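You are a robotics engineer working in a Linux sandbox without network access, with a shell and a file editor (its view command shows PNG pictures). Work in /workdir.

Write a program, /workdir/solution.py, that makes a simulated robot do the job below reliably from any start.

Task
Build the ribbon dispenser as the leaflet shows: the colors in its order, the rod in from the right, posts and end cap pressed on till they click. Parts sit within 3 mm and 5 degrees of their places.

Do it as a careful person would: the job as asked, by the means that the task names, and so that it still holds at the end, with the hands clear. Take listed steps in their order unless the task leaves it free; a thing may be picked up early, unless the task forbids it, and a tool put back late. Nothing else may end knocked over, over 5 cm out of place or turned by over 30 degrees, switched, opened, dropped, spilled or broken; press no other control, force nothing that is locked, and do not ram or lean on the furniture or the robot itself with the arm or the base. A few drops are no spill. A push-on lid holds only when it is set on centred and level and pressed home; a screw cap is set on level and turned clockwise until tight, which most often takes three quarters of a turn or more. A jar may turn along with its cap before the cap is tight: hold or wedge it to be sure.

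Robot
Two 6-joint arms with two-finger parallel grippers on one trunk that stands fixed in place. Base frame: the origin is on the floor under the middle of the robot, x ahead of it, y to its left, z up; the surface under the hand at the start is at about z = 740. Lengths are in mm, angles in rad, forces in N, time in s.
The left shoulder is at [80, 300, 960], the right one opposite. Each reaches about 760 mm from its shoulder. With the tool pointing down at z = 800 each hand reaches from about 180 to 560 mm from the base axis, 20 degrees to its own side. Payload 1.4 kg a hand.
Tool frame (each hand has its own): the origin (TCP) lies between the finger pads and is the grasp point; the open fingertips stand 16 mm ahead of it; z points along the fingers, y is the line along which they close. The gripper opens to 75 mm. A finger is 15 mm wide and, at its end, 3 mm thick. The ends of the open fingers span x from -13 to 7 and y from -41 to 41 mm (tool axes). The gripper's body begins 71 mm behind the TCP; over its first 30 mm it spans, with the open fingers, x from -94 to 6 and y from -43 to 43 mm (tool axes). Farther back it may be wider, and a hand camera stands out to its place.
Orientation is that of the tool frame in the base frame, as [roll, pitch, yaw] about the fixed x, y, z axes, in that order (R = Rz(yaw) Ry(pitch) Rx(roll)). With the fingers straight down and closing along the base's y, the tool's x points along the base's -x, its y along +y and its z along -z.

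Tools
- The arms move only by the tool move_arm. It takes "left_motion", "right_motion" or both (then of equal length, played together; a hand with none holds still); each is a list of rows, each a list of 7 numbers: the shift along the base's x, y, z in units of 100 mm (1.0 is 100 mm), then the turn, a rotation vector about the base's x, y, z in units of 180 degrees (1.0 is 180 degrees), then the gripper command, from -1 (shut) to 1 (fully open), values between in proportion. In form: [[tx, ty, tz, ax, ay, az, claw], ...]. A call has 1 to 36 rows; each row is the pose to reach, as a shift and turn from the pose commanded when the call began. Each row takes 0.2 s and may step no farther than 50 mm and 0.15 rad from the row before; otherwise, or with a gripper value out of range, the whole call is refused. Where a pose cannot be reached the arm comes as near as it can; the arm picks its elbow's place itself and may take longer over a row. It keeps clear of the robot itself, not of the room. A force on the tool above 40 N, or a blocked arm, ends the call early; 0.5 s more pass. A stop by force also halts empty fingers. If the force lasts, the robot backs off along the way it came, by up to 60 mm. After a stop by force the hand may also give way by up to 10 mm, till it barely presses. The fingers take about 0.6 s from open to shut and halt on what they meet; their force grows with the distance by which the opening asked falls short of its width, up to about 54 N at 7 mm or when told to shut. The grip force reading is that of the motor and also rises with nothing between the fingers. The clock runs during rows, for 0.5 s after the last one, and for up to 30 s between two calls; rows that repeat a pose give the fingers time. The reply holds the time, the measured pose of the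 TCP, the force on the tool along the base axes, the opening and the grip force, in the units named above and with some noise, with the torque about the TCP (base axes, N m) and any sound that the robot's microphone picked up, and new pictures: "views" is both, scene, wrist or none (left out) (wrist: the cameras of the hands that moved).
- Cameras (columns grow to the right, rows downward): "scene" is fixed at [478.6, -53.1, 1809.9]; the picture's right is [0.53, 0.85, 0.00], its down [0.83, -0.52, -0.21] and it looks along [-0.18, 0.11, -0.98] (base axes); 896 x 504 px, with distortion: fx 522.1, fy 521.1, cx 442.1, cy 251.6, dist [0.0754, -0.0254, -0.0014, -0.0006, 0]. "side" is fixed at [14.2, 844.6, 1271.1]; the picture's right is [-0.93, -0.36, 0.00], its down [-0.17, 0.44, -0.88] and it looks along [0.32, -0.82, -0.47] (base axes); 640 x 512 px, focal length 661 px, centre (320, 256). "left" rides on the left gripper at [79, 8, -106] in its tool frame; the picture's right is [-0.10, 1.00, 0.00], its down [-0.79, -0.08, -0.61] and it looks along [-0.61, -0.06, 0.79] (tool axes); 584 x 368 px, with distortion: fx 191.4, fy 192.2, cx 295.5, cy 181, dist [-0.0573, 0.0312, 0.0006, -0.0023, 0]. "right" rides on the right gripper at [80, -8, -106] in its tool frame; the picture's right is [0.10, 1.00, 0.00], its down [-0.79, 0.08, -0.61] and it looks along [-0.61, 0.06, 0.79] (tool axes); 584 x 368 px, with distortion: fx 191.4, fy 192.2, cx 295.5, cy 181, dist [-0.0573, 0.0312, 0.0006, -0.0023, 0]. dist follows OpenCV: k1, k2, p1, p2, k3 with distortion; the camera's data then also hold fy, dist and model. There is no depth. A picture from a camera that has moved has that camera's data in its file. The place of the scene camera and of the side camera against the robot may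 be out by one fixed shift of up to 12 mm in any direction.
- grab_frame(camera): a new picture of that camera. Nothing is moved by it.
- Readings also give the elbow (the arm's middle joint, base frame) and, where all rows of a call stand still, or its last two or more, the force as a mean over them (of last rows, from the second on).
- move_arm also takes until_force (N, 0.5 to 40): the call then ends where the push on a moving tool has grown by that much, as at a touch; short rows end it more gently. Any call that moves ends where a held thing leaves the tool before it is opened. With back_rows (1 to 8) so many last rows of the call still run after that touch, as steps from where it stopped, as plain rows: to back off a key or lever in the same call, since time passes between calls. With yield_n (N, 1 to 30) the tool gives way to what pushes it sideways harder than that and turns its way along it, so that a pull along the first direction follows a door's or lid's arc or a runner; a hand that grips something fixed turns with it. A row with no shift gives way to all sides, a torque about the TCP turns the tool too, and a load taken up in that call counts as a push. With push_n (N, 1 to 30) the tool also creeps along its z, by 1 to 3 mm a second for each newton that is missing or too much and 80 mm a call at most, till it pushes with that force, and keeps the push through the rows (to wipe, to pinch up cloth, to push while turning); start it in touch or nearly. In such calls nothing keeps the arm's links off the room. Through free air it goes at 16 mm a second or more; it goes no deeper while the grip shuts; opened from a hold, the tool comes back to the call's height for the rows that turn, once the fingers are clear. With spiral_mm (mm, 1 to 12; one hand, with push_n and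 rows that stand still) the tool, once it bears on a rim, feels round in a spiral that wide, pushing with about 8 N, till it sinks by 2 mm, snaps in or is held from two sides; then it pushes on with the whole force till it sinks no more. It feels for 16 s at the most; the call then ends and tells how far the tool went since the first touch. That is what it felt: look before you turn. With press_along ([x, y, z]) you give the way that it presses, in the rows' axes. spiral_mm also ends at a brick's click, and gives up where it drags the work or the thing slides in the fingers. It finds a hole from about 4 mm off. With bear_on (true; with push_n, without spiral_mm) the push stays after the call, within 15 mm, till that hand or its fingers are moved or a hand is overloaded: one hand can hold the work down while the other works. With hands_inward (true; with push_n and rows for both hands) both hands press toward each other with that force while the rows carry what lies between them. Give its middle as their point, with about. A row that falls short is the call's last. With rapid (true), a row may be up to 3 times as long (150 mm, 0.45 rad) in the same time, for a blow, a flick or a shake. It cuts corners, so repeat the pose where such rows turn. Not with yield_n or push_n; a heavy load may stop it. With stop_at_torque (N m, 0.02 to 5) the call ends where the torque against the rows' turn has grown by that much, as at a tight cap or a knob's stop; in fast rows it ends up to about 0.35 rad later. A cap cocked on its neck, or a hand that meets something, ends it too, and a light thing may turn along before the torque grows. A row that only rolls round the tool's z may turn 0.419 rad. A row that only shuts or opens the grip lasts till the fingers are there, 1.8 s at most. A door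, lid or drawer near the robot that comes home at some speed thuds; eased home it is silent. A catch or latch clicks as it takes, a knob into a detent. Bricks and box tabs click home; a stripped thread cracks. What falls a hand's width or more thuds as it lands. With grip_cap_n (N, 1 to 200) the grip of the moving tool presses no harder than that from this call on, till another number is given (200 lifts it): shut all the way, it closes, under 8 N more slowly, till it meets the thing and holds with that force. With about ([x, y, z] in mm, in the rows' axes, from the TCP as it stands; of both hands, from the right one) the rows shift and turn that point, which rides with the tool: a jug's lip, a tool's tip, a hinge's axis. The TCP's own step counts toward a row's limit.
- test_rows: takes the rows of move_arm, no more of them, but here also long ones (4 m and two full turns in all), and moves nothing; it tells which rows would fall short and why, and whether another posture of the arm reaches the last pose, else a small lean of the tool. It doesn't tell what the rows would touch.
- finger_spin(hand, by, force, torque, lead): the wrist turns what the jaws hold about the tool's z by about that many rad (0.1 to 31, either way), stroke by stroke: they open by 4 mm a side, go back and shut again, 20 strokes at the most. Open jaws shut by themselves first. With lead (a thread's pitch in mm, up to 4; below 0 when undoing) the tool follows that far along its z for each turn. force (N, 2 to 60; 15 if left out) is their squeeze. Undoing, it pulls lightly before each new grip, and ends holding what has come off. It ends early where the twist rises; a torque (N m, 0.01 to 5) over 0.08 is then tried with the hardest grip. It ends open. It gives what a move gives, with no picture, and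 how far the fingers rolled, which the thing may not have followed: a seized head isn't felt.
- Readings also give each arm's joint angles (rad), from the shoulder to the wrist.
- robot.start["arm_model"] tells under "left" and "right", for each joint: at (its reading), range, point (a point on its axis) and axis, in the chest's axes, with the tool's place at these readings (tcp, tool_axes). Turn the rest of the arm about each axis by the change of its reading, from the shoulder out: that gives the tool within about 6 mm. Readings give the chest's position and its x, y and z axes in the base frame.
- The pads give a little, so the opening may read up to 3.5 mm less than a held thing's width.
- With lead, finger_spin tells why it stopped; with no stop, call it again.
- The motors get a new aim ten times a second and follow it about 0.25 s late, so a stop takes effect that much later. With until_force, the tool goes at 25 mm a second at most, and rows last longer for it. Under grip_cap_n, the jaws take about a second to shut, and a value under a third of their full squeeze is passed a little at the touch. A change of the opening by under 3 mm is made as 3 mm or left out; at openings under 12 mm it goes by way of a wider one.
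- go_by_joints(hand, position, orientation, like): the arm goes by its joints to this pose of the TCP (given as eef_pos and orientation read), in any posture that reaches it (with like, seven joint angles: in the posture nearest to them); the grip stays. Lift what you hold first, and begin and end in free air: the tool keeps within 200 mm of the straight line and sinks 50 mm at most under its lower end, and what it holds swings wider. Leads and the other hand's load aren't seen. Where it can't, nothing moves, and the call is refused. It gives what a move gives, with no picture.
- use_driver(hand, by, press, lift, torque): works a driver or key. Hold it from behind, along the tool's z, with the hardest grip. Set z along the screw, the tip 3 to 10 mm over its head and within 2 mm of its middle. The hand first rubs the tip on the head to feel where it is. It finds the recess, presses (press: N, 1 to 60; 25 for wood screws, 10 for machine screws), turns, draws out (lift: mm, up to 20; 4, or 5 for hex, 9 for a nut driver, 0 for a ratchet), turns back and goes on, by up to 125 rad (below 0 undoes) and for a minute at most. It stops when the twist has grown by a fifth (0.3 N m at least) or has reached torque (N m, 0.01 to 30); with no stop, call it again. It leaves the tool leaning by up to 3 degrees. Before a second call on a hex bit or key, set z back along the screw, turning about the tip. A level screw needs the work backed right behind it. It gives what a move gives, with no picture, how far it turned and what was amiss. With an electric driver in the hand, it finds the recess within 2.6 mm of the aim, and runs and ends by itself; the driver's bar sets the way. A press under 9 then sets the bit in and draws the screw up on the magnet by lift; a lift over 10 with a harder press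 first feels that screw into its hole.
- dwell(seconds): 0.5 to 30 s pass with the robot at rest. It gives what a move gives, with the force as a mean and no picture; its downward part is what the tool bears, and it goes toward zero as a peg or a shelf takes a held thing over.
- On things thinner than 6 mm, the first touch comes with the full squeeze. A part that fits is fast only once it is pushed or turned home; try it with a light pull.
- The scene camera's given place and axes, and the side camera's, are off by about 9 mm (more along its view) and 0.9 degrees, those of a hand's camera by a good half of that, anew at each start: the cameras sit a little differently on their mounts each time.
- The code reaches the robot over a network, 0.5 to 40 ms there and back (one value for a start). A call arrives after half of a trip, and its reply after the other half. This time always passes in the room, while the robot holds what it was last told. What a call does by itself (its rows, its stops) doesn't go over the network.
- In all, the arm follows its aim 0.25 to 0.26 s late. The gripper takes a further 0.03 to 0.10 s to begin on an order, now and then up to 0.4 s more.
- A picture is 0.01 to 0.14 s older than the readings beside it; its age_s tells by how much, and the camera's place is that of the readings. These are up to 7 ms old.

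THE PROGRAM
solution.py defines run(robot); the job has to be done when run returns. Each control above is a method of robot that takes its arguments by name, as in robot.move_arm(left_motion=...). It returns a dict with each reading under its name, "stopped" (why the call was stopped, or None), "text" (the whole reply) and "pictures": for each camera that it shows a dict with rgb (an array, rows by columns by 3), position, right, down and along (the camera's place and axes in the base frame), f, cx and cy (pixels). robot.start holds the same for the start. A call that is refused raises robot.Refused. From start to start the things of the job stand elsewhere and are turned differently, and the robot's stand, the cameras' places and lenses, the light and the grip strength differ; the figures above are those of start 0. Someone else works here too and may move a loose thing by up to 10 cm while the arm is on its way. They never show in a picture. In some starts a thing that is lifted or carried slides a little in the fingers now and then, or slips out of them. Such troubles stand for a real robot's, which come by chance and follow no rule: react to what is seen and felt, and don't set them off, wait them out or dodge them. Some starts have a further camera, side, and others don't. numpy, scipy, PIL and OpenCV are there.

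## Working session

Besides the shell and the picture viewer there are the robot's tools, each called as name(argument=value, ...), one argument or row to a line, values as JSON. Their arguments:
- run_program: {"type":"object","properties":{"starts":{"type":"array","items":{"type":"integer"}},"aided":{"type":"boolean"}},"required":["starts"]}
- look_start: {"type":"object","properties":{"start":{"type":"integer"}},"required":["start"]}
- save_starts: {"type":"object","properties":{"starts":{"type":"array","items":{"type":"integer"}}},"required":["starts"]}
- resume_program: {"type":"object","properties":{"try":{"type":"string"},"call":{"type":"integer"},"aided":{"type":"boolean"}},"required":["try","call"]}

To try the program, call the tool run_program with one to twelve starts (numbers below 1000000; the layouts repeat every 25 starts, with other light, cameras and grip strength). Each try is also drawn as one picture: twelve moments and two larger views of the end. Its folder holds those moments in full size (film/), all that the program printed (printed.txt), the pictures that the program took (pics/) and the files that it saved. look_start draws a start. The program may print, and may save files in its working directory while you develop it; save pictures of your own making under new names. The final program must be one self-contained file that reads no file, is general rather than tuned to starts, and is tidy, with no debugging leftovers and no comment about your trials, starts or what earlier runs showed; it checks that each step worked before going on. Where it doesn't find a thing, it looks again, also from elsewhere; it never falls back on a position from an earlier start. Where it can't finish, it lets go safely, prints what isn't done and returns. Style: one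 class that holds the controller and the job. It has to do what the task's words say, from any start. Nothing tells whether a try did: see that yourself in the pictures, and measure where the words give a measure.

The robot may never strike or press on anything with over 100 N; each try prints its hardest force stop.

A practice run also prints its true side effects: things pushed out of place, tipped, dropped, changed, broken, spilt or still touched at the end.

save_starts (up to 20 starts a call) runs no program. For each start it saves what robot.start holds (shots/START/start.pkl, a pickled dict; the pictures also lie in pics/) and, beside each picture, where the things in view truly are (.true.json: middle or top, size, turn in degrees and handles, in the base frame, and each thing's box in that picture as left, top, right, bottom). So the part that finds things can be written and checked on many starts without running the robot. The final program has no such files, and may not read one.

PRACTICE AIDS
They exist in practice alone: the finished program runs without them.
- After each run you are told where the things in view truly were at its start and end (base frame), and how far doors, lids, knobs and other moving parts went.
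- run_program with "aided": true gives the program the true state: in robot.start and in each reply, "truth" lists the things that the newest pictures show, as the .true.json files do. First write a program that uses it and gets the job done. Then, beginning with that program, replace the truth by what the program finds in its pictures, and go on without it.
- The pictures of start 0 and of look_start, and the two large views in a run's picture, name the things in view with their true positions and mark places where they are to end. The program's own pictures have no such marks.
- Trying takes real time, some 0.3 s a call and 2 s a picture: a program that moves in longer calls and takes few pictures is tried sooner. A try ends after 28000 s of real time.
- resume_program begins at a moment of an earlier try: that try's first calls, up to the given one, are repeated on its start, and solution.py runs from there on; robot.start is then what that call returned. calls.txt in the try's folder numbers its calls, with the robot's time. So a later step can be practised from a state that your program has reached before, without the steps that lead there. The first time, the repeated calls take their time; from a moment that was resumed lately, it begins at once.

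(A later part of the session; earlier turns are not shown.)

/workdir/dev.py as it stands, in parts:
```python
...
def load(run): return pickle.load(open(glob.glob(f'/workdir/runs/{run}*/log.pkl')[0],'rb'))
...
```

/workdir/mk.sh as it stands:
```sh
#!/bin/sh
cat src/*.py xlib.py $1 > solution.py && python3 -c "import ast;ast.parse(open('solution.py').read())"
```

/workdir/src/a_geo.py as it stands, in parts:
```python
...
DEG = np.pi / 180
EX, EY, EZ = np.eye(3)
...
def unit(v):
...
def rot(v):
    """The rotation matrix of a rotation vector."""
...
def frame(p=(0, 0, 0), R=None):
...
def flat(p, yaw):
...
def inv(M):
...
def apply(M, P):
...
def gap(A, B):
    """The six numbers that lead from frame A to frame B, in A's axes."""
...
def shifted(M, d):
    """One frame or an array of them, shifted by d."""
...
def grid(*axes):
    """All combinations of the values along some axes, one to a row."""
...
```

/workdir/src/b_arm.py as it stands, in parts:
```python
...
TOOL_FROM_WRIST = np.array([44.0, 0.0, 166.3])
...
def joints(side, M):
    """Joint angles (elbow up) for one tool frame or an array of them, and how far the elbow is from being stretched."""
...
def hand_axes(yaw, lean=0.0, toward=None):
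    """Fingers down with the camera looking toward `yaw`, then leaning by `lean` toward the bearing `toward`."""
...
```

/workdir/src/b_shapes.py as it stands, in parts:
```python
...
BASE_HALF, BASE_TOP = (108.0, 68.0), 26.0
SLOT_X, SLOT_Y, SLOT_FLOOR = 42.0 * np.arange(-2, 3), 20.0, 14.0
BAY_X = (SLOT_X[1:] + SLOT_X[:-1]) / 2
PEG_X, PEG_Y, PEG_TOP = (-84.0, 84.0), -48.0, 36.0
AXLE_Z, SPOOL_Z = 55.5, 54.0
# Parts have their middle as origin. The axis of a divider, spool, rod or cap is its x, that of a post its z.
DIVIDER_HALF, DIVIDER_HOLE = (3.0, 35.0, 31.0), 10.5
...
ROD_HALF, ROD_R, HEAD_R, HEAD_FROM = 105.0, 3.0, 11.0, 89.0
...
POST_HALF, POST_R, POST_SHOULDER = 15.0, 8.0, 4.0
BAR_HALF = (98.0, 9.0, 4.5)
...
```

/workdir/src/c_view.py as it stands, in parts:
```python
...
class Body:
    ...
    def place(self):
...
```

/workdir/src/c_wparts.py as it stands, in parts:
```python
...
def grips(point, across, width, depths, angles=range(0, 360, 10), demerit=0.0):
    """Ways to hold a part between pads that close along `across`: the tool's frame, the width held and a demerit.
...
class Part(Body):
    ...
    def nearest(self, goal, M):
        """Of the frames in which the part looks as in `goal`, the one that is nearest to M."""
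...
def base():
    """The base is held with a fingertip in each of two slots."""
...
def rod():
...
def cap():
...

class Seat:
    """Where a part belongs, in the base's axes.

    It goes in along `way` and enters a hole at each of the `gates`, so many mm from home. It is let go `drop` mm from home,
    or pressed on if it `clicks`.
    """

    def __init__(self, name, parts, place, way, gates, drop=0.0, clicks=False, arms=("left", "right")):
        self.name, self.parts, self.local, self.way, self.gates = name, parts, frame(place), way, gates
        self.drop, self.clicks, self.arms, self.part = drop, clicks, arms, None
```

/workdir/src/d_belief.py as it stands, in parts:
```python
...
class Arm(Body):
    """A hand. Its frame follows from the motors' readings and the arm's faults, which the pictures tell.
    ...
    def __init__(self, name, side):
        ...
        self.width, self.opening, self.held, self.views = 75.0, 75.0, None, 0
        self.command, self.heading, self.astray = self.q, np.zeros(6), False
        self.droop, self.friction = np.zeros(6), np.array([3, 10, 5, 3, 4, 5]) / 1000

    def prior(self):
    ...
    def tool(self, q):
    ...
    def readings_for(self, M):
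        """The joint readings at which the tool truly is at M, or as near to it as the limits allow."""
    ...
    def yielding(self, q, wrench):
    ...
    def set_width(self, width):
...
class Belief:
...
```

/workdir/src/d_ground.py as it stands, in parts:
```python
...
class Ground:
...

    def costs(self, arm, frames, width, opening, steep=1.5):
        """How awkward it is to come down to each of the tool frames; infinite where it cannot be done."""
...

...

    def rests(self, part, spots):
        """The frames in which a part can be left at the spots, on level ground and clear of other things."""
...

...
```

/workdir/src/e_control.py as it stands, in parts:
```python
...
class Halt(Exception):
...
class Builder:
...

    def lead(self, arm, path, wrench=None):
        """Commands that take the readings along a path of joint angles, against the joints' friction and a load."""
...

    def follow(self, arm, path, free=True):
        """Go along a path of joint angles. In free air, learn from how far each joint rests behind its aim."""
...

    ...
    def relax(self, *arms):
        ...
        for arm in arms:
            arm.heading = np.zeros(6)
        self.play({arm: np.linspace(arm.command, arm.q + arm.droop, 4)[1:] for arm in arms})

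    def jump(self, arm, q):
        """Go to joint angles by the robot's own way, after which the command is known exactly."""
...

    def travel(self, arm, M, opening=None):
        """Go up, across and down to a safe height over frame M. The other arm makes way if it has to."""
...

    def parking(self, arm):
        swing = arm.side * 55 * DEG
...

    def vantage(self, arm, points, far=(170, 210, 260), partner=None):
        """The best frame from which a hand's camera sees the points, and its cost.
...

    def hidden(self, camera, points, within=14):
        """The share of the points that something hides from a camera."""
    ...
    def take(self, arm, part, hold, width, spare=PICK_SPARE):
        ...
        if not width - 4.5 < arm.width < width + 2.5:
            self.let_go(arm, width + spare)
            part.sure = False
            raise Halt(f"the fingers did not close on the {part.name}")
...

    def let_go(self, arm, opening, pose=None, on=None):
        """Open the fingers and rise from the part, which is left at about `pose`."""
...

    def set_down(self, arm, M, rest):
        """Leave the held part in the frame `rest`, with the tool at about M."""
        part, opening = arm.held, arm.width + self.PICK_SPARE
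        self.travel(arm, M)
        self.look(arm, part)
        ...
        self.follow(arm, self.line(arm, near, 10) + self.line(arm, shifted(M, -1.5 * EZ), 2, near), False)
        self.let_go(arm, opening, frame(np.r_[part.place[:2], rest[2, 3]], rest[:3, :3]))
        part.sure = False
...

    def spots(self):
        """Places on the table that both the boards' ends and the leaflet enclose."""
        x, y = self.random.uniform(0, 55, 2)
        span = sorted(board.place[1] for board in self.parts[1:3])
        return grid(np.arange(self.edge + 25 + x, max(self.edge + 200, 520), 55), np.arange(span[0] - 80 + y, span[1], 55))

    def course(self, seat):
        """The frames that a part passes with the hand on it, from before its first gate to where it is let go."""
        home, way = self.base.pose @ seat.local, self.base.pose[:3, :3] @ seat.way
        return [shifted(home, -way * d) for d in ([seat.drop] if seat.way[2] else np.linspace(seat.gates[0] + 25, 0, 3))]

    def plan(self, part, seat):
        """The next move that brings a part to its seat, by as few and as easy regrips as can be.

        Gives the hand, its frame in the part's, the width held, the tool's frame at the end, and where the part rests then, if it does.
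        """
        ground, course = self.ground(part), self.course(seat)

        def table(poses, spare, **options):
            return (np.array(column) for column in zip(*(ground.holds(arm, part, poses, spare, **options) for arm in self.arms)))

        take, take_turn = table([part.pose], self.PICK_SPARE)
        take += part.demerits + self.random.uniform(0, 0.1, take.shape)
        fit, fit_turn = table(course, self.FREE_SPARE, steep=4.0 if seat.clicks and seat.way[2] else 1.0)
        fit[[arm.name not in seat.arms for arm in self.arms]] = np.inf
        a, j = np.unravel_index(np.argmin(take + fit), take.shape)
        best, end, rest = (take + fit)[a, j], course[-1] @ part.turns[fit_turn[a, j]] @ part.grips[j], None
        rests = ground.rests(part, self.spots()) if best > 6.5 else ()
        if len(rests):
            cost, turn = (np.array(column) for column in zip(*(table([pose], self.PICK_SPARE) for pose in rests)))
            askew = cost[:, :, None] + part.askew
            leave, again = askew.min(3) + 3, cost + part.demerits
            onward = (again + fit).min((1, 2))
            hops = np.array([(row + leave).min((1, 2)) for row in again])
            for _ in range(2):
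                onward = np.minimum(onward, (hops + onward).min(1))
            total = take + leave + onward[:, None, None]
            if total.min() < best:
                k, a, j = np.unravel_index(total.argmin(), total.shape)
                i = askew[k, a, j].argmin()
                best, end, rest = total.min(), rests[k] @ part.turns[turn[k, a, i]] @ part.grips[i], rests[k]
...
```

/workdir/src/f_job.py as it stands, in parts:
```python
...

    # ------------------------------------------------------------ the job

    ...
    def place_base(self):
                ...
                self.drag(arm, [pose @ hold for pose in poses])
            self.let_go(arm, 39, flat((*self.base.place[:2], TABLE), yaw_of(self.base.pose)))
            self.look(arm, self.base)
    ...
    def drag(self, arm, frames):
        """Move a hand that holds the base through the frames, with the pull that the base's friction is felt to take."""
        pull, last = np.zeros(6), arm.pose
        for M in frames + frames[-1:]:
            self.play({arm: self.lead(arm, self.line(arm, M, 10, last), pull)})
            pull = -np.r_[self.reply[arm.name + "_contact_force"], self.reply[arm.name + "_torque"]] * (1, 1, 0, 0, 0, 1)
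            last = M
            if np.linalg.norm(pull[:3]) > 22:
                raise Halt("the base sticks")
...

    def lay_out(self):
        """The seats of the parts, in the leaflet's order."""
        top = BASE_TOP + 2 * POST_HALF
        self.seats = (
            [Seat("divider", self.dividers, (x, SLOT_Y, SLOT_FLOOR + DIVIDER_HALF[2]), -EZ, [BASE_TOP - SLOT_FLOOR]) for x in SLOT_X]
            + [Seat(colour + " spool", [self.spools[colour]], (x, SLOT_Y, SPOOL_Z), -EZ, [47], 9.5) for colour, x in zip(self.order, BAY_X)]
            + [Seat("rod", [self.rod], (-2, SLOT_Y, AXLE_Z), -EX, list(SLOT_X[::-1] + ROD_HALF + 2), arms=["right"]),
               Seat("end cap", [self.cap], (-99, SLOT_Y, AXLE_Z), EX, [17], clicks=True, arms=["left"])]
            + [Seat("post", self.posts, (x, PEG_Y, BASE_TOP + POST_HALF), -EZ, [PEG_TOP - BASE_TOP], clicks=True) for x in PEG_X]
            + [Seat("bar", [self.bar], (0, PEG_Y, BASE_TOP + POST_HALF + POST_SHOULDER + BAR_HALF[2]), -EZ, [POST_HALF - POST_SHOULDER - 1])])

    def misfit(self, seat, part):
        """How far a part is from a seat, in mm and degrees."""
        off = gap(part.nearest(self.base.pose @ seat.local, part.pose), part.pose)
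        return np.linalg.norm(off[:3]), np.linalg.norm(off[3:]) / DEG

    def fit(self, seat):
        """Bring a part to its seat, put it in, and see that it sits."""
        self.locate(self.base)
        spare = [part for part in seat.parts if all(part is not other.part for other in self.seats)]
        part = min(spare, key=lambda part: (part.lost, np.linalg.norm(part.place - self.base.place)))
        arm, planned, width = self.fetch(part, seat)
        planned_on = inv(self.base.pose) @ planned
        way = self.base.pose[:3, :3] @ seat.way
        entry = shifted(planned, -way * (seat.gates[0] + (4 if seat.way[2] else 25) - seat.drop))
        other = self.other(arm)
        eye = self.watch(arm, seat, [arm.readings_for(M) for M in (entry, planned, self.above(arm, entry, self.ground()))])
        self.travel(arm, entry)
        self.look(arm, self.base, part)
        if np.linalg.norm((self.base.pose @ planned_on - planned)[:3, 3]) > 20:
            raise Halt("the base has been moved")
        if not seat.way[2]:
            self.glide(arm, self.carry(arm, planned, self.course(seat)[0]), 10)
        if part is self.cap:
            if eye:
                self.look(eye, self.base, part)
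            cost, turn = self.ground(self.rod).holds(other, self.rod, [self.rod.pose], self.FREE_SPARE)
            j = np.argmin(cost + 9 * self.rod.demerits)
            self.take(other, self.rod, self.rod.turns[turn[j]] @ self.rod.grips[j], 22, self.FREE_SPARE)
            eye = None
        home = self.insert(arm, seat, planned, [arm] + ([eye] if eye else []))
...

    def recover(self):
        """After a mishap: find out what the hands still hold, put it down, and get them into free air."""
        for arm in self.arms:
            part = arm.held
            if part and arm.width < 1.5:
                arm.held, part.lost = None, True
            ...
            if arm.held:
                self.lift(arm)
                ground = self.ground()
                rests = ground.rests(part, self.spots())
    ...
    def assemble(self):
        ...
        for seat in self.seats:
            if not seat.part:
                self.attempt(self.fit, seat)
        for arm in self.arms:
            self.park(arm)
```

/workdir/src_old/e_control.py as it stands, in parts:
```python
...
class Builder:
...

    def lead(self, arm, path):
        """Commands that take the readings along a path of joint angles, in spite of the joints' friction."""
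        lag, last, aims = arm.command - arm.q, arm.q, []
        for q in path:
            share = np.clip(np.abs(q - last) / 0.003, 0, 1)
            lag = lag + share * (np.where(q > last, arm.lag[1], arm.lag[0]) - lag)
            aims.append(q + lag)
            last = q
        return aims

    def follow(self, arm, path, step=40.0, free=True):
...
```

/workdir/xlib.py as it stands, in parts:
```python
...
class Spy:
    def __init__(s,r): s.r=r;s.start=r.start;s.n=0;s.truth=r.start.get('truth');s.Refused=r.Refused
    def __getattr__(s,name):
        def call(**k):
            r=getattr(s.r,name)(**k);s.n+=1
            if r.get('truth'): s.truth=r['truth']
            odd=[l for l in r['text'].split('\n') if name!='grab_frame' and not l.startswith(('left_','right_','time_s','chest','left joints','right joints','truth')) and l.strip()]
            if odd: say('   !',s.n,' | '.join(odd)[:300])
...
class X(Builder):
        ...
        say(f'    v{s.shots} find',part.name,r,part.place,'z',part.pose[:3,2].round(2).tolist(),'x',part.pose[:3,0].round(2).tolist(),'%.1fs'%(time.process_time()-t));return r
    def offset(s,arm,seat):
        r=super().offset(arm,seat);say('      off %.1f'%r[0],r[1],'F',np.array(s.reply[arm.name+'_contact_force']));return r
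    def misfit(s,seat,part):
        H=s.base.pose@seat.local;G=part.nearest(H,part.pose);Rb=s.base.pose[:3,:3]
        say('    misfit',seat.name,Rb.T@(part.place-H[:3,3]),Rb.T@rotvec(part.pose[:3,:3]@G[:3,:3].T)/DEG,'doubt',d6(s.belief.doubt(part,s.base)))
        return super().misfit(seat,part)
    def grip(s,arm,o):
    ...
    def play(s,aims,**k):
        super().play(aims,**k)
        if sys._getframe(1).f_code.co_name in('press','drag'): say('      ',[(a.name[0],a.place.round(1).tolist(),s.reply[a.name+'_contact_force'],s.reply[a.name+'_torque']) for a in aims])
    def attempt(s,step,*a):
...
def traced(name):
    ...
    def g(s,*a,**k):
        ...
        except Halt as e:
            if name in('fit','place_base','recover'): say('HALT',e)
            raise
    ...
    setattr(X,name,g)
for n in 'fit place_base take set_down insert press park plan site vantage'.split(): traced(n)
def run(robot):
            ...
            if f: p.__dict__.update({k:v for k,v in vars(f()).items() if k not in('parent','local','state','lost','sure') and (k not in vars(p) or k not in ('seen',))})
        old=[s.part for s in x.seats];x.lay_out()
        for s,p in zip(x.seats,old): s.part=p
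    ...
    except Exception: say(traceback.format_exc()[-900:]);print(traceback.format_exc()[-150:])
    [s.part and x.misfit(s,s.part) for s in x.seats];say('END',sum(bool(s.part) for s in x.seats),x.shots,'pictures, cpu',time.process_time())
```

View /workdir/tmp/a.png

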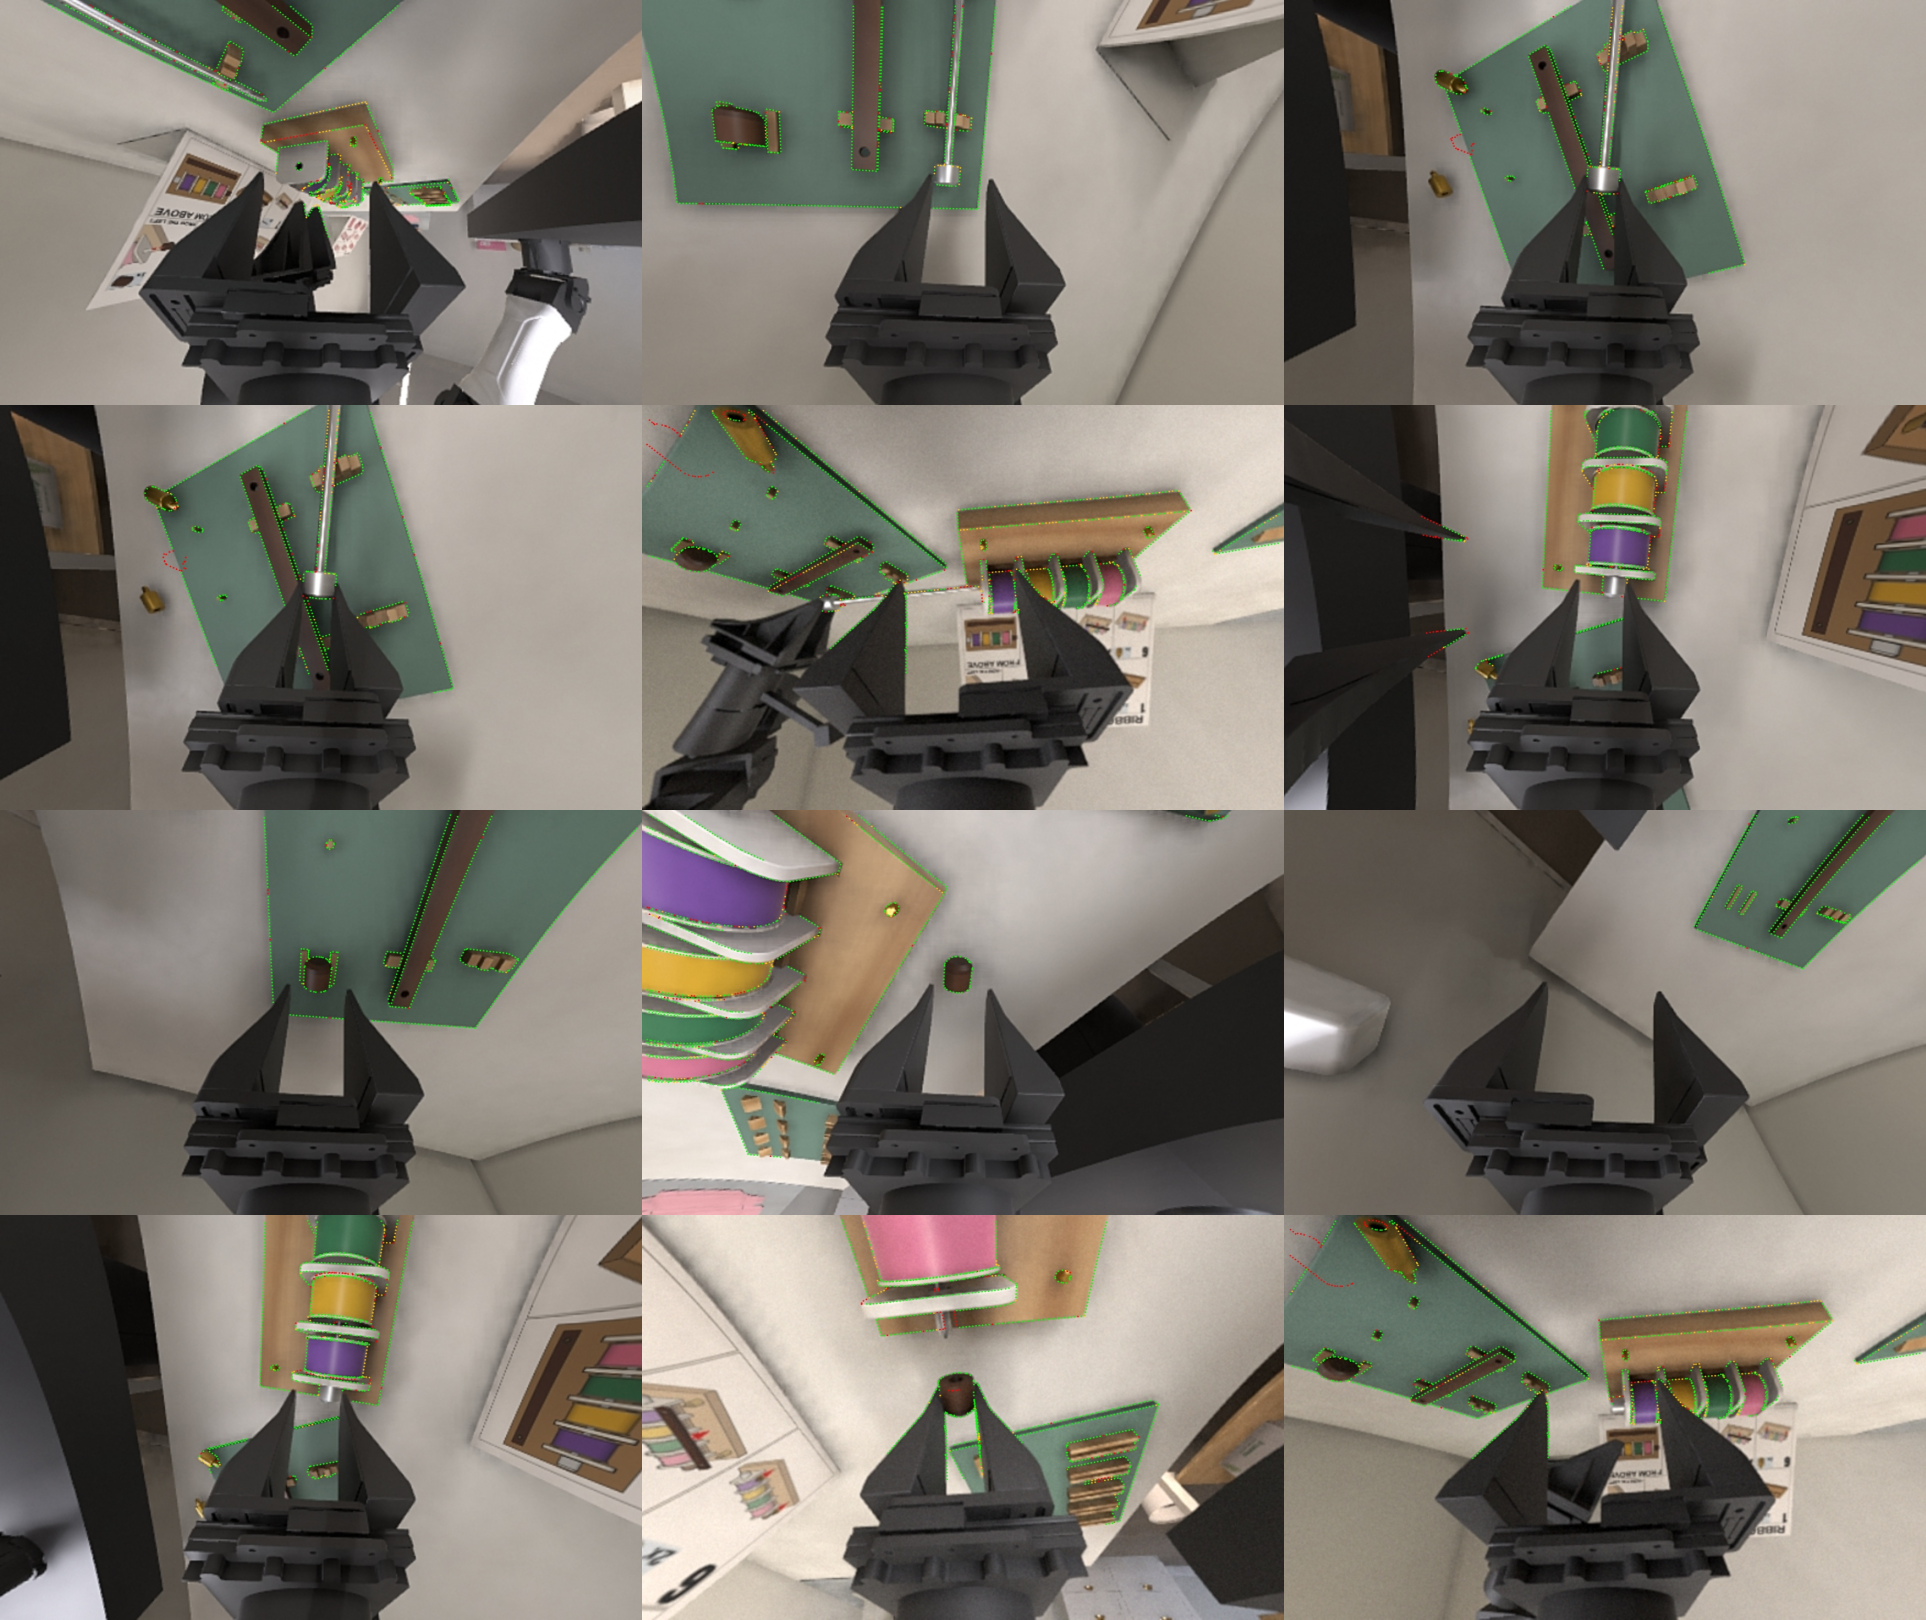

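```bash
cd /workdir
python3 - <<'E'
import re
s=open('src/d_ground.py').read()
old=s[s.index("    def costs("):s.index("    def rests(")]
new='''    def costs(self, arm, frames, width, opening, push=None, steep=1.5):
        """How awkward it is to come down to each of the tool frames, and to push that way; infinite where it cannot be done."""
        cost = np.full(len(frames), np.inf)
        which = np.flatnonzero((frames[:, 2, 2] < -0.45) & (np.abs(frames[:, 2, 1]) < 0.55))
        room = np.minimum(arm.room(frames[which]), arm.room(shifted(frames[which], 45 * EZ)) + 0.03)
        which, room = which[room > 0.05], room[room > 0.05]
        if len(which):
            M, hand = frames[which], hand_points(width, opening)
            strain = steep * (np.arccos(np.minimum(-M[:, 2, 2], 1)) / (45 * DEG)) ** 2
            if push is not None:
                strain = (np.linalg.norm(np.cross(M[:, :3, :3] @ TOOL_FROM_WRIST, push), axis=1) / (40 if push[2] else 75)) ** 2
            squeeze = np.clip(-self.clearance(M, *hand, FAIR) / 4, 0, 1)
            cost[which] = np.where(self.clearance(M, *hand, TIGHT) > 0, 0.12 / room + strain + 5 * M[:, 2, 1] ** 2 + squeeze, np.inf)
        return cost

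    def holds(self, arm, part, poses, spare, push=None):
        """Per grip: the least cost of holding a part at all of the poses with `spare` mm of opening, and the turn that gives it."""
        cost = np.zeros((len(part.turns), len(part.grips)))
        for width in np.unique(part.widths):
            group = part.widths == width
            tools = (part.turns[:, None] @ part.grips[group]).reshape(-1, 4, 4)
            for pose in poses:
                cost[:, group] += self.costs(arm, pose @ tools, width, min(width + spare, 75), push).reshape(len(part.turns), -1) / len(poses)
        return cost.min(0), cost.argmin(0)

'''
s=s.replace(old,new)
open('src/d_ground.py','w').write(s)

s=open('src/c_wparts.py').read()
old=s[s.index("class Seat:"):]
new='''class Seat:
    """Where a part belongs, in the base's axes, and by how many mm and degrees it can `rattle` there.

    It goes in along `way`, `lift` mm higher than it rests, and enters a hole at each of the `gates`, so many mm from home.
    It is let go `drop` mm from home, or pressed on if it `clicks`.
    """

    def __init__(self, name, parts, place, rattle, way, gates, lift=0.0, drop=0.0, clicks=False, arms=("left", "right")):
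        self.name, self.parts, self.local, self.rattle, self.way, self.gates = name, parts, frame(place), rattle, way, gates
        self.lift, self.drop, self.clicks, self.arms, self.part = lift, drop, clicks, arms, None

    def before(self, left, aside=0):
        """The part's frame on its way in, `left` mm from home."""
        return shifted(self.local, aside + self.lift * EZ - left * self.way)
'''
s=s.replace(old,new)
open('src/c_wparts.py','w').write(s)

s=open('src/d_belief.py').read()
s=s.replace("""        self.command, self.heading, self.astray = self.q, np.zeros(6), False
""","""        self.command, self.heading, self.astray = self.q, np.zeros(6), False
        self.aim, self.load = self.q, np.zeros(6)
""")
open('src/d_belief.py','w').write(s)

s=open('src/e_control.py').read()
old=s[s.index("    def lead("):s.index("    def follow(")]
new='''    def lead(self, arm, path):
        """Commands that take the readings along a path of joint angles, against the joints' friction and the arm's load."""
        last, aims = arm.q, []
        for arm.aim in path:
            arm.heading = np.clip(arm.heading + (arm.aim - last) / 0.002, -1, 1)
            aims.append(arm.aim + arm.droop + arm.friction * arm.heading + arm.yielding(arm.aim, arm.load))
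            last = arm.aim
        return aims

'''
s=s.replace(old,new)
s=s.replace("""            arm.heading = np.zeros(6)
        self.play""","""            arm.aim, arm.heading, arm.load = arm.q, np.zeros(6), np.zeros(6)
        self.play""")
s=s.replace("""    def jump(self""","""    def push(self, forces):
        \"\"\"Let hands, each where it was last sent, push with the given forces.\"\"\"
        aims = {}
        for arm, force in forces.items():
            change = arm.yielding(arm.aim, np.r_[force, 0, 0, 0] - arm.load)
            arm.load, aims[arm] = np.r_[force, 0, 0, 0], [arm.command + t * change for t in (0.25, 0.5, 0.75, 1, 1)]
        self.play(aims)

    def jump(self""")
old=s[s.index("    def travel("):s.index("    def parking(")]
new='''    def route(self, arm, M, ground):
        """The joint angles on the way up, across and down to a safe height over frame M."""
        hover = self.above(arm, M, ground)
        ends = [self.above(arm, arm.pose, ground), hover]
        for _ in range(12):
            a, b = (arm.readings_for(end) for end in ends)
            lack = -self.headroom(arm, [arm.tool(q) for q in np.linspace(a, b, 2 + int(np.abs(b - a).max() / 0.06))], ground).min()
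            if lack < 3:
                break
            level = min(end[2, 3] for end in ends) + lack
            ends = [shifted(end, EZ * max(0, level - end[2, 3])) for end in ends]
        steps = int(np.ceil(max(np.abs(b - a).max() / 0.12, np.abs(b - a)[:3].max() / 0.075)))
        return self.line(arm, ends[0], 25) + list(np.linspace(a, b, steps + 1)[1:]) + self.line(arm, hover, 20, ends[1])

    def travel(self, arm, M, opening=None):
        """Go to a safe height over frame M. The other arm makes way if it has to."""
        if opening is not None:
            self.rise(arm)
            arm.opening = float(min(opening, 75))
        path = self.route(arm, M, self.ground())
        if self.distance(arm, path + [arm.readings_for(M)]) < 30 and not self.other(arm).held:
            self.park(self.other(arm))
        self.follow(arm, path)

    def rise(self, arm):
        M = self.above(arm, arm.pose, self.ground())
        if M[2, 3] > arm.place[2] + 5:
            self.glide(arm, M, 9, False)

'''
s=s.replace(old,new)
old=s[s.index("    def vantage("):s.index("    def hidden(")]
new='''    def vantage(self, arm, points, far, partner=None):
        """The best frame from which a hand's camera sees the points, and its cost.

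        With `partner`, a path of the other arm, the hand keeps clear of that arm and looks from another side than it does.
        """
        target, frames, merit, other = np.mean(points, 0), [], [], self.other(arm)
        for yaw, lean, distance, slant in grid(range(-180, 180, 15), (0, 15, 30, 42), far, (22, 36)):
            R, sight = hand_axes(yaw * DEG, lean * DEG), rot(-EY * slant * DEG) @ EZ
            frames.append(frame(target - R @ (arm.camera.local[:3, 3] + distance * sight), R))
            merit.append(distance / 120 + (3 * (R @ sight @ unit(target - other.camera.place)) ** 2 if partner else 0))
        frames, ground = np.array(frames), self.ground()
        cost = ground.costs(arm, frames, 75, 75, steep=0.2) + merit + np.abs(joints(arm.side, frames)[0] - arm.q).max(1) / 2
        cost[ground.clearance(frames, *hand_points(75, 75), WIDE) < 0] = np.inf
        best, here = (np.inf, None), (arm.local, arm.width)
        for k in np.argsort(cost)[:80]:
            if cost[k] >= best[0]:
                break
            if partner and self.distance(arm, [arm.readings_for(frames[k])], partner) < 35:
                continue
            if other.held and self.distance(arm, self.route(arm, frames[k], ground)) < 35:
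                continue
            arm.local = frames[k]
            arm.set_width(75)
            best = min(best, (cost[k] + 5 * self.hidden(arm.camera, points), frames[k]), key=lambda option: option[0])
            arm.local = here[0]
            arm.set_width(here[1])
        return best

'''
s=s.replace(old,new)
old=s[s.index("    def let_go("):s.index("    def set_down(")]
new='''    def let_go(self, arm, spare, pose=None, seat=None):
        """Open the fingers by `spare` and rise from the part, which is left at about `pose`, or in a seat."""
        part, arm.held = arm.held, None
        if seat:
            self.belief.put(part, part.nearest(self.base.pose @ seat.local, part.pose), self.base)
            self.belief.loosen(part, part.play(*seat.rattle, self.base.pose @ seat.local))
        elif part:
            self.belief.put(part, part.pose if pose is None else pose)
            self.belief.loosen(part, part.play((3, 3, 0.05), (0.01, 0.01, 2)) if part is self.base else part.play(1.5, 2))
        self.grip(arm, arm.width + spare)
        self.rise(arm)

    def carry(self, arm, planned, goal):
        """The tool's frame that puts the held part at `goal`, as near to the frame `planned` as the part's symmetry allows."""
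        part = arm.held
        return part.nearest(goal, planned @ part.local) @ inv(part.local)

'''
s=s.replace(old,new)
s=s.replace("""        part, opening = arm.held, arm.width + self.PICK_SPARE
""","""        part = arm.held
""")
s=s.replace("self.let_go(arm, opening, frame(","self.let_go(arm, self.PICK_SPARE, frame(")
s=s.replace("""            self.let_go(arm, width + spare)
""","""            self.let_go(arm, width + spare - arm.width)
""")
old=s[s.index("    def spots("):]
new='''    def spots(self):
        """Places on the table that the boards' ends and the leaflet enclose, off the line of the rod."""
        x, y = self.random.uniform(0, 45, 2)
        span = sorted(board.place[1] for board in self.parts[1:3])
        spots = grid(np.arange(self.edge + 25 + x, max(self.edge + 200, 520), 45), np.arange(span[0] - 80 + y, span[1], 45))
        return spots[np.abs((spots - self.base.place[:2]) @ self.base.pose[:2, 1] - SLOT_Y) > 65]

    def course(self, seat):
        """The frames that a part passes with the hand on it, from before its first gate to where it is let go."""
        return [self.base.pose @ seat.before(left) for left in ([seat.drop] if seat.way[2] else np.linspace(seat.gates[0] + 25, 0, 3))]

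    def thrust(self, seat):
        """The direction in which a part is pressed into its seat, if it is."""
        return self.base.pose[:3, :3] @ seat.way if seat.clicks else None

    def plan(self, part, seat):
        """The next move that brings a part to its seat, by as few and as easy regrips as can be.

        Gives the hand, its frame in the part's, the width held, the tool's frame at the end, and where the part rests then, if it does.
        """
        ground, course = self.ground(part), self.course(seat)

        def table(poses, spare, push=None):
            return (np.array(column) for column in zip(*(ground.holds(arm, part, poses, spare, push) for arm in self.arms)))

        engaged = self.engaged(part, seat)
        take, take_turn = table([part.pose], self.FREE_SPARE if engaged else self.PICK_SPARE)
        take += part.demerits + self.random.uniform(0, 0.1, take.shape)
        fit, fit_turn = table(course[-1:] if engaged else course, self.FREE_SPARE, self.thrust(seat))
        fit[[arm.name not in seat.arms for arm in self.arms]] = np.inf
        a, j = np.unravel_index(np.argmin(take + fit), take.shape)
        best, end, rest = (take + fit)[a, j], course[-1] @ part.turns[fit_turn[a, j]] @ part.grips[j], None
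        rests = ground.rests(part, self.spots()) if best > 6.5 and not engaged else ()
        if len(rests):
            cost, turn = (np.array(column) for column in zip(*(table([pose], self.PICK_SPARE) for pose in rests)))
            askew = cost[:, :, None] + part.askew
            leave, again = askew.min(3) + 3, cost + part.demerits
            onward = (again + fit).min((1, 2))
            hops = np.array([(row + leave).min((1, 2)) for row in again])
            for _ in range(2):
                onward = np.minimum(onward, (hops + onward).min(1))
            total = take + leave + onward[:, None, None]
            if total.min() < best:
                k, a, j = np.unravel_index(total.argmin(), total.shape)
                i = askew[k, a, j].argmin()
                best, end, rest = total.min(), rests[k] @ part.turns[turn[k, a, i]] @ part.grips[i], rests[k]
        if np.isinf(best):
            raise Halt(f"no hand can bring the {part.name} to its place")
        return self.arms[a], part.turns[take_turn[a, j]] @ part.grips[j], part.widths[j], end, rest

    def prepare(self, part, seat):
        """Put a part where a hand can take it in a grip that suits its seat. Gives the plan for that last move."""
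        for _ in range(5):
            self.locate(part)
            arm, hold, width, end, rest = self.plan(part, seat)
            if rest is None:
                return arm, hold, width, end
            self.take(arm, part, hold, width)
            self.rise(arm)
            self.set_down(arm, end, rest)
        raise Halt(f"the {part.name} would not lie as it was put down")

    def watch(self, arm, seat, path):
        """Post the other hand where its camera sees the mouth of a seat while `arm` goes along a path. Gives that hand, or None."""
        other, part = self.other(arm), arm.held
        if other.held:
            return None
        points = apply(self.base.pose @ seat.before(seat.gates[0] + 4), part.points[part.points @ seat.way > np.max(part.points @ seat.way) - 12])
        points = points[np.argsort(np.linalg.norm(points - other.shoulder[:3, 3], axis=1))[:len(points) // 2 + 1]]
        M = self.vantage(other, points, (190, 230, 270), path)[1]
        if M is not None:
            self.travel(other, M, 75)
            return other

    def offset(self, part, seat):
        """How far a part's leading end is from home along the seat's way, and how far off that line (base axes)."""
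        home = self.base.pose @ seat.before(0)
        tip = seat.way * np.max(part.points @ seat.way)
        off = apply(inv(home), apply(part.pose @ inv(part.nearest(home, part.pose)) @ home, tip)) - tip
        return -off @ seat.way, off - seat.way * (off @ seat.way)

    def engaged(self, part, seat):
        """Whether a part is on its way into a seat, past the first gate."""
        left, aside = self.offset(part, seat)
        return -5 < left < seat.gates[0] - 3 and np.linalg.norm(aside) < 6 and self.misfit(part, seat)[1] < 12

    def misfit(self, part, seat):
        """How far a part is from a seat, in mm and degrees."""
        off = gap(part.nearest(self.base.pose @ seat.local, part.pose), part.pose)
        return np.linalg.norm(off[:3]), np.linalg.norm(off[3:]) / DEG

    def insert(self, arm, seat, planned):
        """Lead the held part through the gates of its seat, trying again a little to the side wherever it bears on a rim."""
        part, across, eyes = arm.held, np.roll(seat.way, 1), [arm]

        def aim(left, aside=0):
            return self.carry(arm, planned, self.base.pose @ seat.before(left, aside))

        def look(both):
            if both and len(eyes) < 2:
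                eyes.append(self.watch(arm, seat, [arm.readings_for(aim(left)) for left in np.linspace(seat.gates[0] + 25, 0, 5)]))
            self.belief.loosen(self.base, self.base.play((0.5, 0.5, 0), (0, 0, 0.2)))
            self.belief.loosen(part, part.play((1, 0.1, 1), (0.1, 1, 0.1), arm.pose))
            for eye in filter(None, eyes):
                self.look(eye, self.base, part)

        for gate in [gate for gate in seat.gates if gate < self.offset(part, seat)[0] + 3]:
            first, past = gate == seat.gates[0], max(gate - 7, seat.drop)
            if first and part is self.rod:
                self.glide(arm, aim(gate + 15), 8)
                look(True)
            for attempt in range(16):
                aside = rot(seat.way * attempt * 2.4) @ across * 0.6 * np.sqrt(max(attempt - 2, 0))
                if attempt or first:
                    self.glide(arm, aim(gate + 4, aside), 5, not attempt)
                    if first and attempt in (0, 1, 3, 8):
                        look(attempt > 1)
                    for _ in range(2):
                        if np.linalg.norm(self.offset(part, seat)[1] - aside) > 1.2:
                            self.glide(arm, aim(gate + 3, aside), 4, first)
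                before = aim(gate + 2, aside)
                self.follow(arm, self.line(arm, before, 8) + self.line(arm, aim(past, aside), 2.5, before), False)
                if self.offset(part, seat)[0] < gate - 3.5:
                    break
            else:
                self.glide(arm, aim(seat.gates[0] + 12), 8, False)
                raise Halt(f"the {part.name} does not find its way in")
        self.glide(arm, aim(seat.drop or -2.5), 5, False)
'''
s=s.replace(old,new)
open('src/e_control.py','w').write(s)

s=open('src/f_job.py').read()
old=s[:s.index("    # ------------------------------------------------------------ the job")]
new='''
    def press(self, arm, seat):
        """Press the held part home with growing force until it clicks; the other hand holds against it if it holds the rod."""
        way, other, clicked = self.thrust(seat), self.other(arm), False

        def push(force):
            self.push({arm: way * force} | ({other: -way * (force + 1.5)} if other.held else {}))

        for force in range(4, 33, 4):
            push(force)
            if clicked := "click" in self.reply["text"]:
                break
        push(0)
        return clicked

'''
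s=s.replace(old,new)
s=s.replace("self.let_go(arm, 39, flat(","self.let_go(arm, 4, flat(")
s=s.replace("""        pull, last = np.zeros(6), arm.pose
""","""        last = arm.pose
""").replace("self.line(arm, M, 10, last), pull)})","self.line(arm, M, 10, last))})").replace("            pull = -np.r_","            arm.load = -np.r_").replace("norm(pull[:3])","norm(arm.load[:3])")
old=s[s.index("    def lay_out("):s.index("    def recover(")]
new='''    def lay_out(self):
        """The seats of the parts, in the leaflet's order."""
        self.seats = (
            [Seat("divider", self.dividers, (x, SLOT_Y, SLOT_FLOOR + DIVIDER_HALF[2]), (0.3, 0.5), -EZ, [BASE_TOP - SLOT_FLOOR]) for x in SLOT_X]
            + [Seat(colour + " spool", [self.spools[colour]], (x, SLOT_Y, REST_Z), ((2, 0.4, 0.3), 1), -EZ, [47], drop=9.5)
               for colour, x in zip(self.order, BAY_X)]
            + [Seat("rod", [self.rod], (-2, SLOT_Y, REST_Z), ((1.5, 0.4, 0.2), 0.15), -EX, list(SLOT_X[::-1] + ROD_HALF + 2), 1.5, arms=["right"]),
               Seat("end cap", [self.cap], (-99, SLOT_Y, REST_Z), ((1.5, 0.5, 0.4), 0.5), EX, [17], 0.7, clicks=True, arms=["left"])]
            + [Seat("post", self.posts, (x, PEG_Y, BASE_TOP + POST_HALF), ((0.2, 0.2, 0.8), 0.5), -EZ, [PEG_TOP - BASE_TOP], clicks=True)
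               for x in PEG_X]
            + [Seat("bar", [self.bar], (0, PEG_Y, BASE_TOP + POST_HALF + POST_SHOULDER + BAR_HALF[2]), (0.5, 0.5), -EZ, [10])])

    def back_rod(self, seat):
        """Hold the rod by its head, lightly pushed home, to take the push on the end cap."""
        arm, way = self.right, -self.thrust(seat)
        cost, turn = self.ground(self.rod).holds(arm, self.rod, [self.rod.pose], self.FREE_SPARE + 4, way)
        j = np.argmin(cost + 99 * self.rod.demerits)
        if np.isinf(cost[j]):
            raise Halt("the rod's head is out of reach")
        self.take(arm, self.rod, self.rod.turns[turn[j]] @ self.rod.grips[j], 2 * HEAD_R, self.FREE_SPARE + 4)
        self.push({arm: 3 * way})

    def fit(self, seat):
        """Bring a part to its seat, put it in, and see that it sits."""
        self.locate(self.base)
        spare = [part for part in seat.parts if all(part is not other.part for other in self.seats)]
        part = min(spare, key=lambda part: (part.lost, np.linalg.norm(part.place - apply(self.base.pose, seat.local[:3, 3]))))
        arm, hold, width, planned = self.prepare(part, seat)
        other, engaged, on_base = self.other(arm), self.engaged(part, seat), inv(self.base.pose) @ planned
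        self.take(arm, part, hold, width, self.FREE_SPARE if engaged else self.PICK_SPARE)
        if not engaged:
            self.rise(arm)
            self.travel(arm, self.carry(arm, planned, self.course(seat)[0]))
            self.look(arm, self.base, part)
            if np.linalg.norm((self.base.pose @ on_base - planned)[:3, 3]) > 20:
                raise Halt("the base has been moved")
            if not seat.way[2]:
                self.glide(arm, self.carry(arm, planned, self.course(seat)[0]), 10)
        if part is self.cap:
            self.back_rod(seat)
        self.insert(arm, seat, planned)
        clicked = not seat.clicks or self.press(arm, seat)
        self.relax(*(hand for hand in self.arms if hand.held))
        self.let_go(arm, self.FREE_SPARE, seat=seat)
        if other.held:
            self.let_go(other, self.FREE_SPARE, seat=self.seats[self.seats.index(seat) - 1])
        self.look(arm, self.base, part)
        shift, turn = self.misfit(part, seat)
        if shift > 5 or turn > 8 or not clicked:
            raise Halt(f"the {part.name} does not sit right")
        seat.part = part

'''
s=s.replace(old,new)
s=s.replace("                self.lift(arm)\n","                self.rise(arm)\n")
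s=s.replace("""            if not seat.part:
                self.attempt(self.fit, seat)
""","""            if not seat.part:
                if self.rod in seat.parts:
                    for post, peg in zip(self.posts, self.seats[-3:-1]):
                        self.attempt(self.prepare, post, peg)
                self.attempt(self.fit, seat)
""")
open('src/f_job.py','w').write(s)
s=open('src/b_shapes.py').read()
s=s.replace("AXLE_Z, SPOOL_Z = 55.5, 54.0","REST_Z = 54.0")
open('src/b_shapes.py','w').write(s)

s=open('xlib.py').read()
s=s.replace("""    def offset(s,arm,seat):
        r=super().offset(arm,seat);say('      off %.1f'%r[0],r[1],'F',np.array(s.reply[arm.name+'_contact_force']));return r
""","""    def offset(s,part,seat):
        r=super().offset(part,seat)
        if part.parent in s.arms and sys._getframe(1).f_code.co_name=='insert' and getattr(s,'lastoff',0)!=r[0]: s.lastoff=r[0];say('      off %.1f'%r[0],r[1],'F',np.array(s.reply[part.parent.name+'_contact_force']))
        return r
""")
s=s.replace("def misfit(s,seat,part):\n","def misfit(s,part,seat):\n        if sys._getframe(1).f_code.co_name=='engaged': return super().misfit(part,seat)\n").replace("super().misfit(seat,part)","super().misfit(part,seat)").replace("x.misfit(s,s.part)","x.misfit(s.part,s)")
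s=s.replace("in('press','drag')","in('push','drag')")
s=s.replace("'fit place_base take","'fit place_base prepare take").replace("('fit','place_base','recover')","('fit','place_base','recover','prepare')")
s=s.replace("""        old=[s.part""","""        for a in x.arms: a.__dict__.update({k:v for k,v in vars(Arm(a.name,a.side)).items() if k not in vars(a)})
        old=[s.part""")
s=s.replace("""            if r.get('truth'): s.truth=r['truth']
""","""            if r.get('truth'): s.note(r['truth'])
""")
s=s.replace("""    def __getattr__(s,name):
        def call""","""    def note(s,T):
        old=s.__dict__.setdefault('seen',{})
        for t in T:
            c=np.array(t['centre']);L=old.setdefault(t['name'],[])
            if not any(np.abs(c-p).max()<1.5 for p in L):
                if s.n>12 and 'divider' not in t['name']: say('        truth',t['name'],c.astype(int).tolist(),t['yaw'],t['tilt'])
                L.append(c)
    def __getattr__(s,name):
        def call""")
s=s.replace("s.truth=r.start.get('truth');","s.note(r.start.get('truth') or []);")
open('xlib.py','w').write(s)
E
grep -n "AXLE_Z\|SPOOL_Z" src/*.py; ./mk.sh; ls runs/014_start23/*.pkl; head -3 runs/014_start23/calls.txt; tail -2 runs/014_start23/calls.txt;  echo /workdir/runs/014_start23/state0194.pkl > resume.txt
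```

```text
runs/014_start23/state0155.pkl
runs/014_start23/state0174.pkl
runs/014_start23/state0194.pkl
runs/014_start23/state0219.pkl
1 1.4 s go_by_joints
2 2.6 s go_by_joints
3 2.6 s grab_frame
300 490.4 s move_arm
301 491.3 s move_arm
```

resume_program(
  try="014_start23",
  call=194,
  aided=true,
)

```text
start 23: the program ran to its end; ended at 297 s after 3 calls; force stops 0; side effects: none; picture: runs/015_start23/film.png
truly, at the start (base frame, mm): dispenser base middle [401.0, 89.0, 758.0], turned -100.0 degrees; white divider middle [235.0, 471.0, 779.0], turned -79.0 degrees; white divider middle [243.0, 426.0, 779.0], turned -79.0 degrees; white divider middle [252.0, 380.0, 779.0], turned -79.0 degrees; white divider middle [261.0, 335.0, 779.0], turned -79.0 degrees; white divider middle [269.0, 290.0, 779.0], turned -79.0 degrees; pink ribbon spool middle [372.0, 371.0, 776.0], turned 11.0 degrees; green ribbon spool middle [384.0, 308.0, 776.0], turned 11.0 degrees; yellow ribbon spool middle [348.0, 496.0, 776.0], turned 11.0 degrees; purple ribbon spool middle [360.0, 433.0, 776.0], turned 11.0 degrees; spool rod middle [434.0, -232.0, 764.0], turned -156.0 degrees; dark guide bar middle [374.0, -257.0, 760.0], turned -66.0 degrees; rod end cap middle [334.0, -356.0, 759.0], turned 24.0 degrees; brass guide post middle [241.0, -189.0, 756.0], turned -20.0 degrees; brass guide post middle [240.0, -244.0, 756.0], turned 167.0 degrees; rod board middle [369.0, -259.0, 752.0], turned -66.0 degrees
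truly, at the end (base frame, mm): dispenser base middle [391.0, 38.0, 758.0], turned -91.0 degrees; white divider middle [410.0, -46.0, 785.0], turned -91.0 degrees; white divider middle [410.0, -4.0, 785.0], turned -91.0 degrees; white divider middle [412.0, 38.0, 785.0], turned -91.0 degrees; white divider middle [412.0, 80.0, 785.0], turned -91.0 degrees; white divider middle [413.0, 122.0, 785.0], turned -91.0 degrees; pink ribbon spool middle [412.0, 98.0, 794.0], turned -1.0 degrees; green ribbon spool middle [411.0, 59.0, 794.0], turned -1.0 degrees; yellow ribbon spool middle [412.0, 18.0, 794.0], turned 179.0 degrees; purple ribbon spool middle [411.0, -27.0, 794.0], turned -1.0 degrees; spool rod middle [434.0, -232.0, 764.0], turned -156.0 degrees; dark guide bar middle [374.0, -257.0, 760.0], turned -66.0 degrees; rod end cap middle [334.0, -356.0, 759.0], turned 24.0 degrees; brass guide post middle [241.0, -189.0, 756.0], turned -20.0 degrees; brass guide post middle [240.0, -244.0, 756.0], turned 167.0 degrees; rod board middle [369.0, -259.0, 752.0], turned -66.0 degrees
on.py", line 1556, in plan
    raise Halt(f"no hand can bring the {part.name} to its place")
<run_path>.Halt: no hand can bring the post to its place
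```

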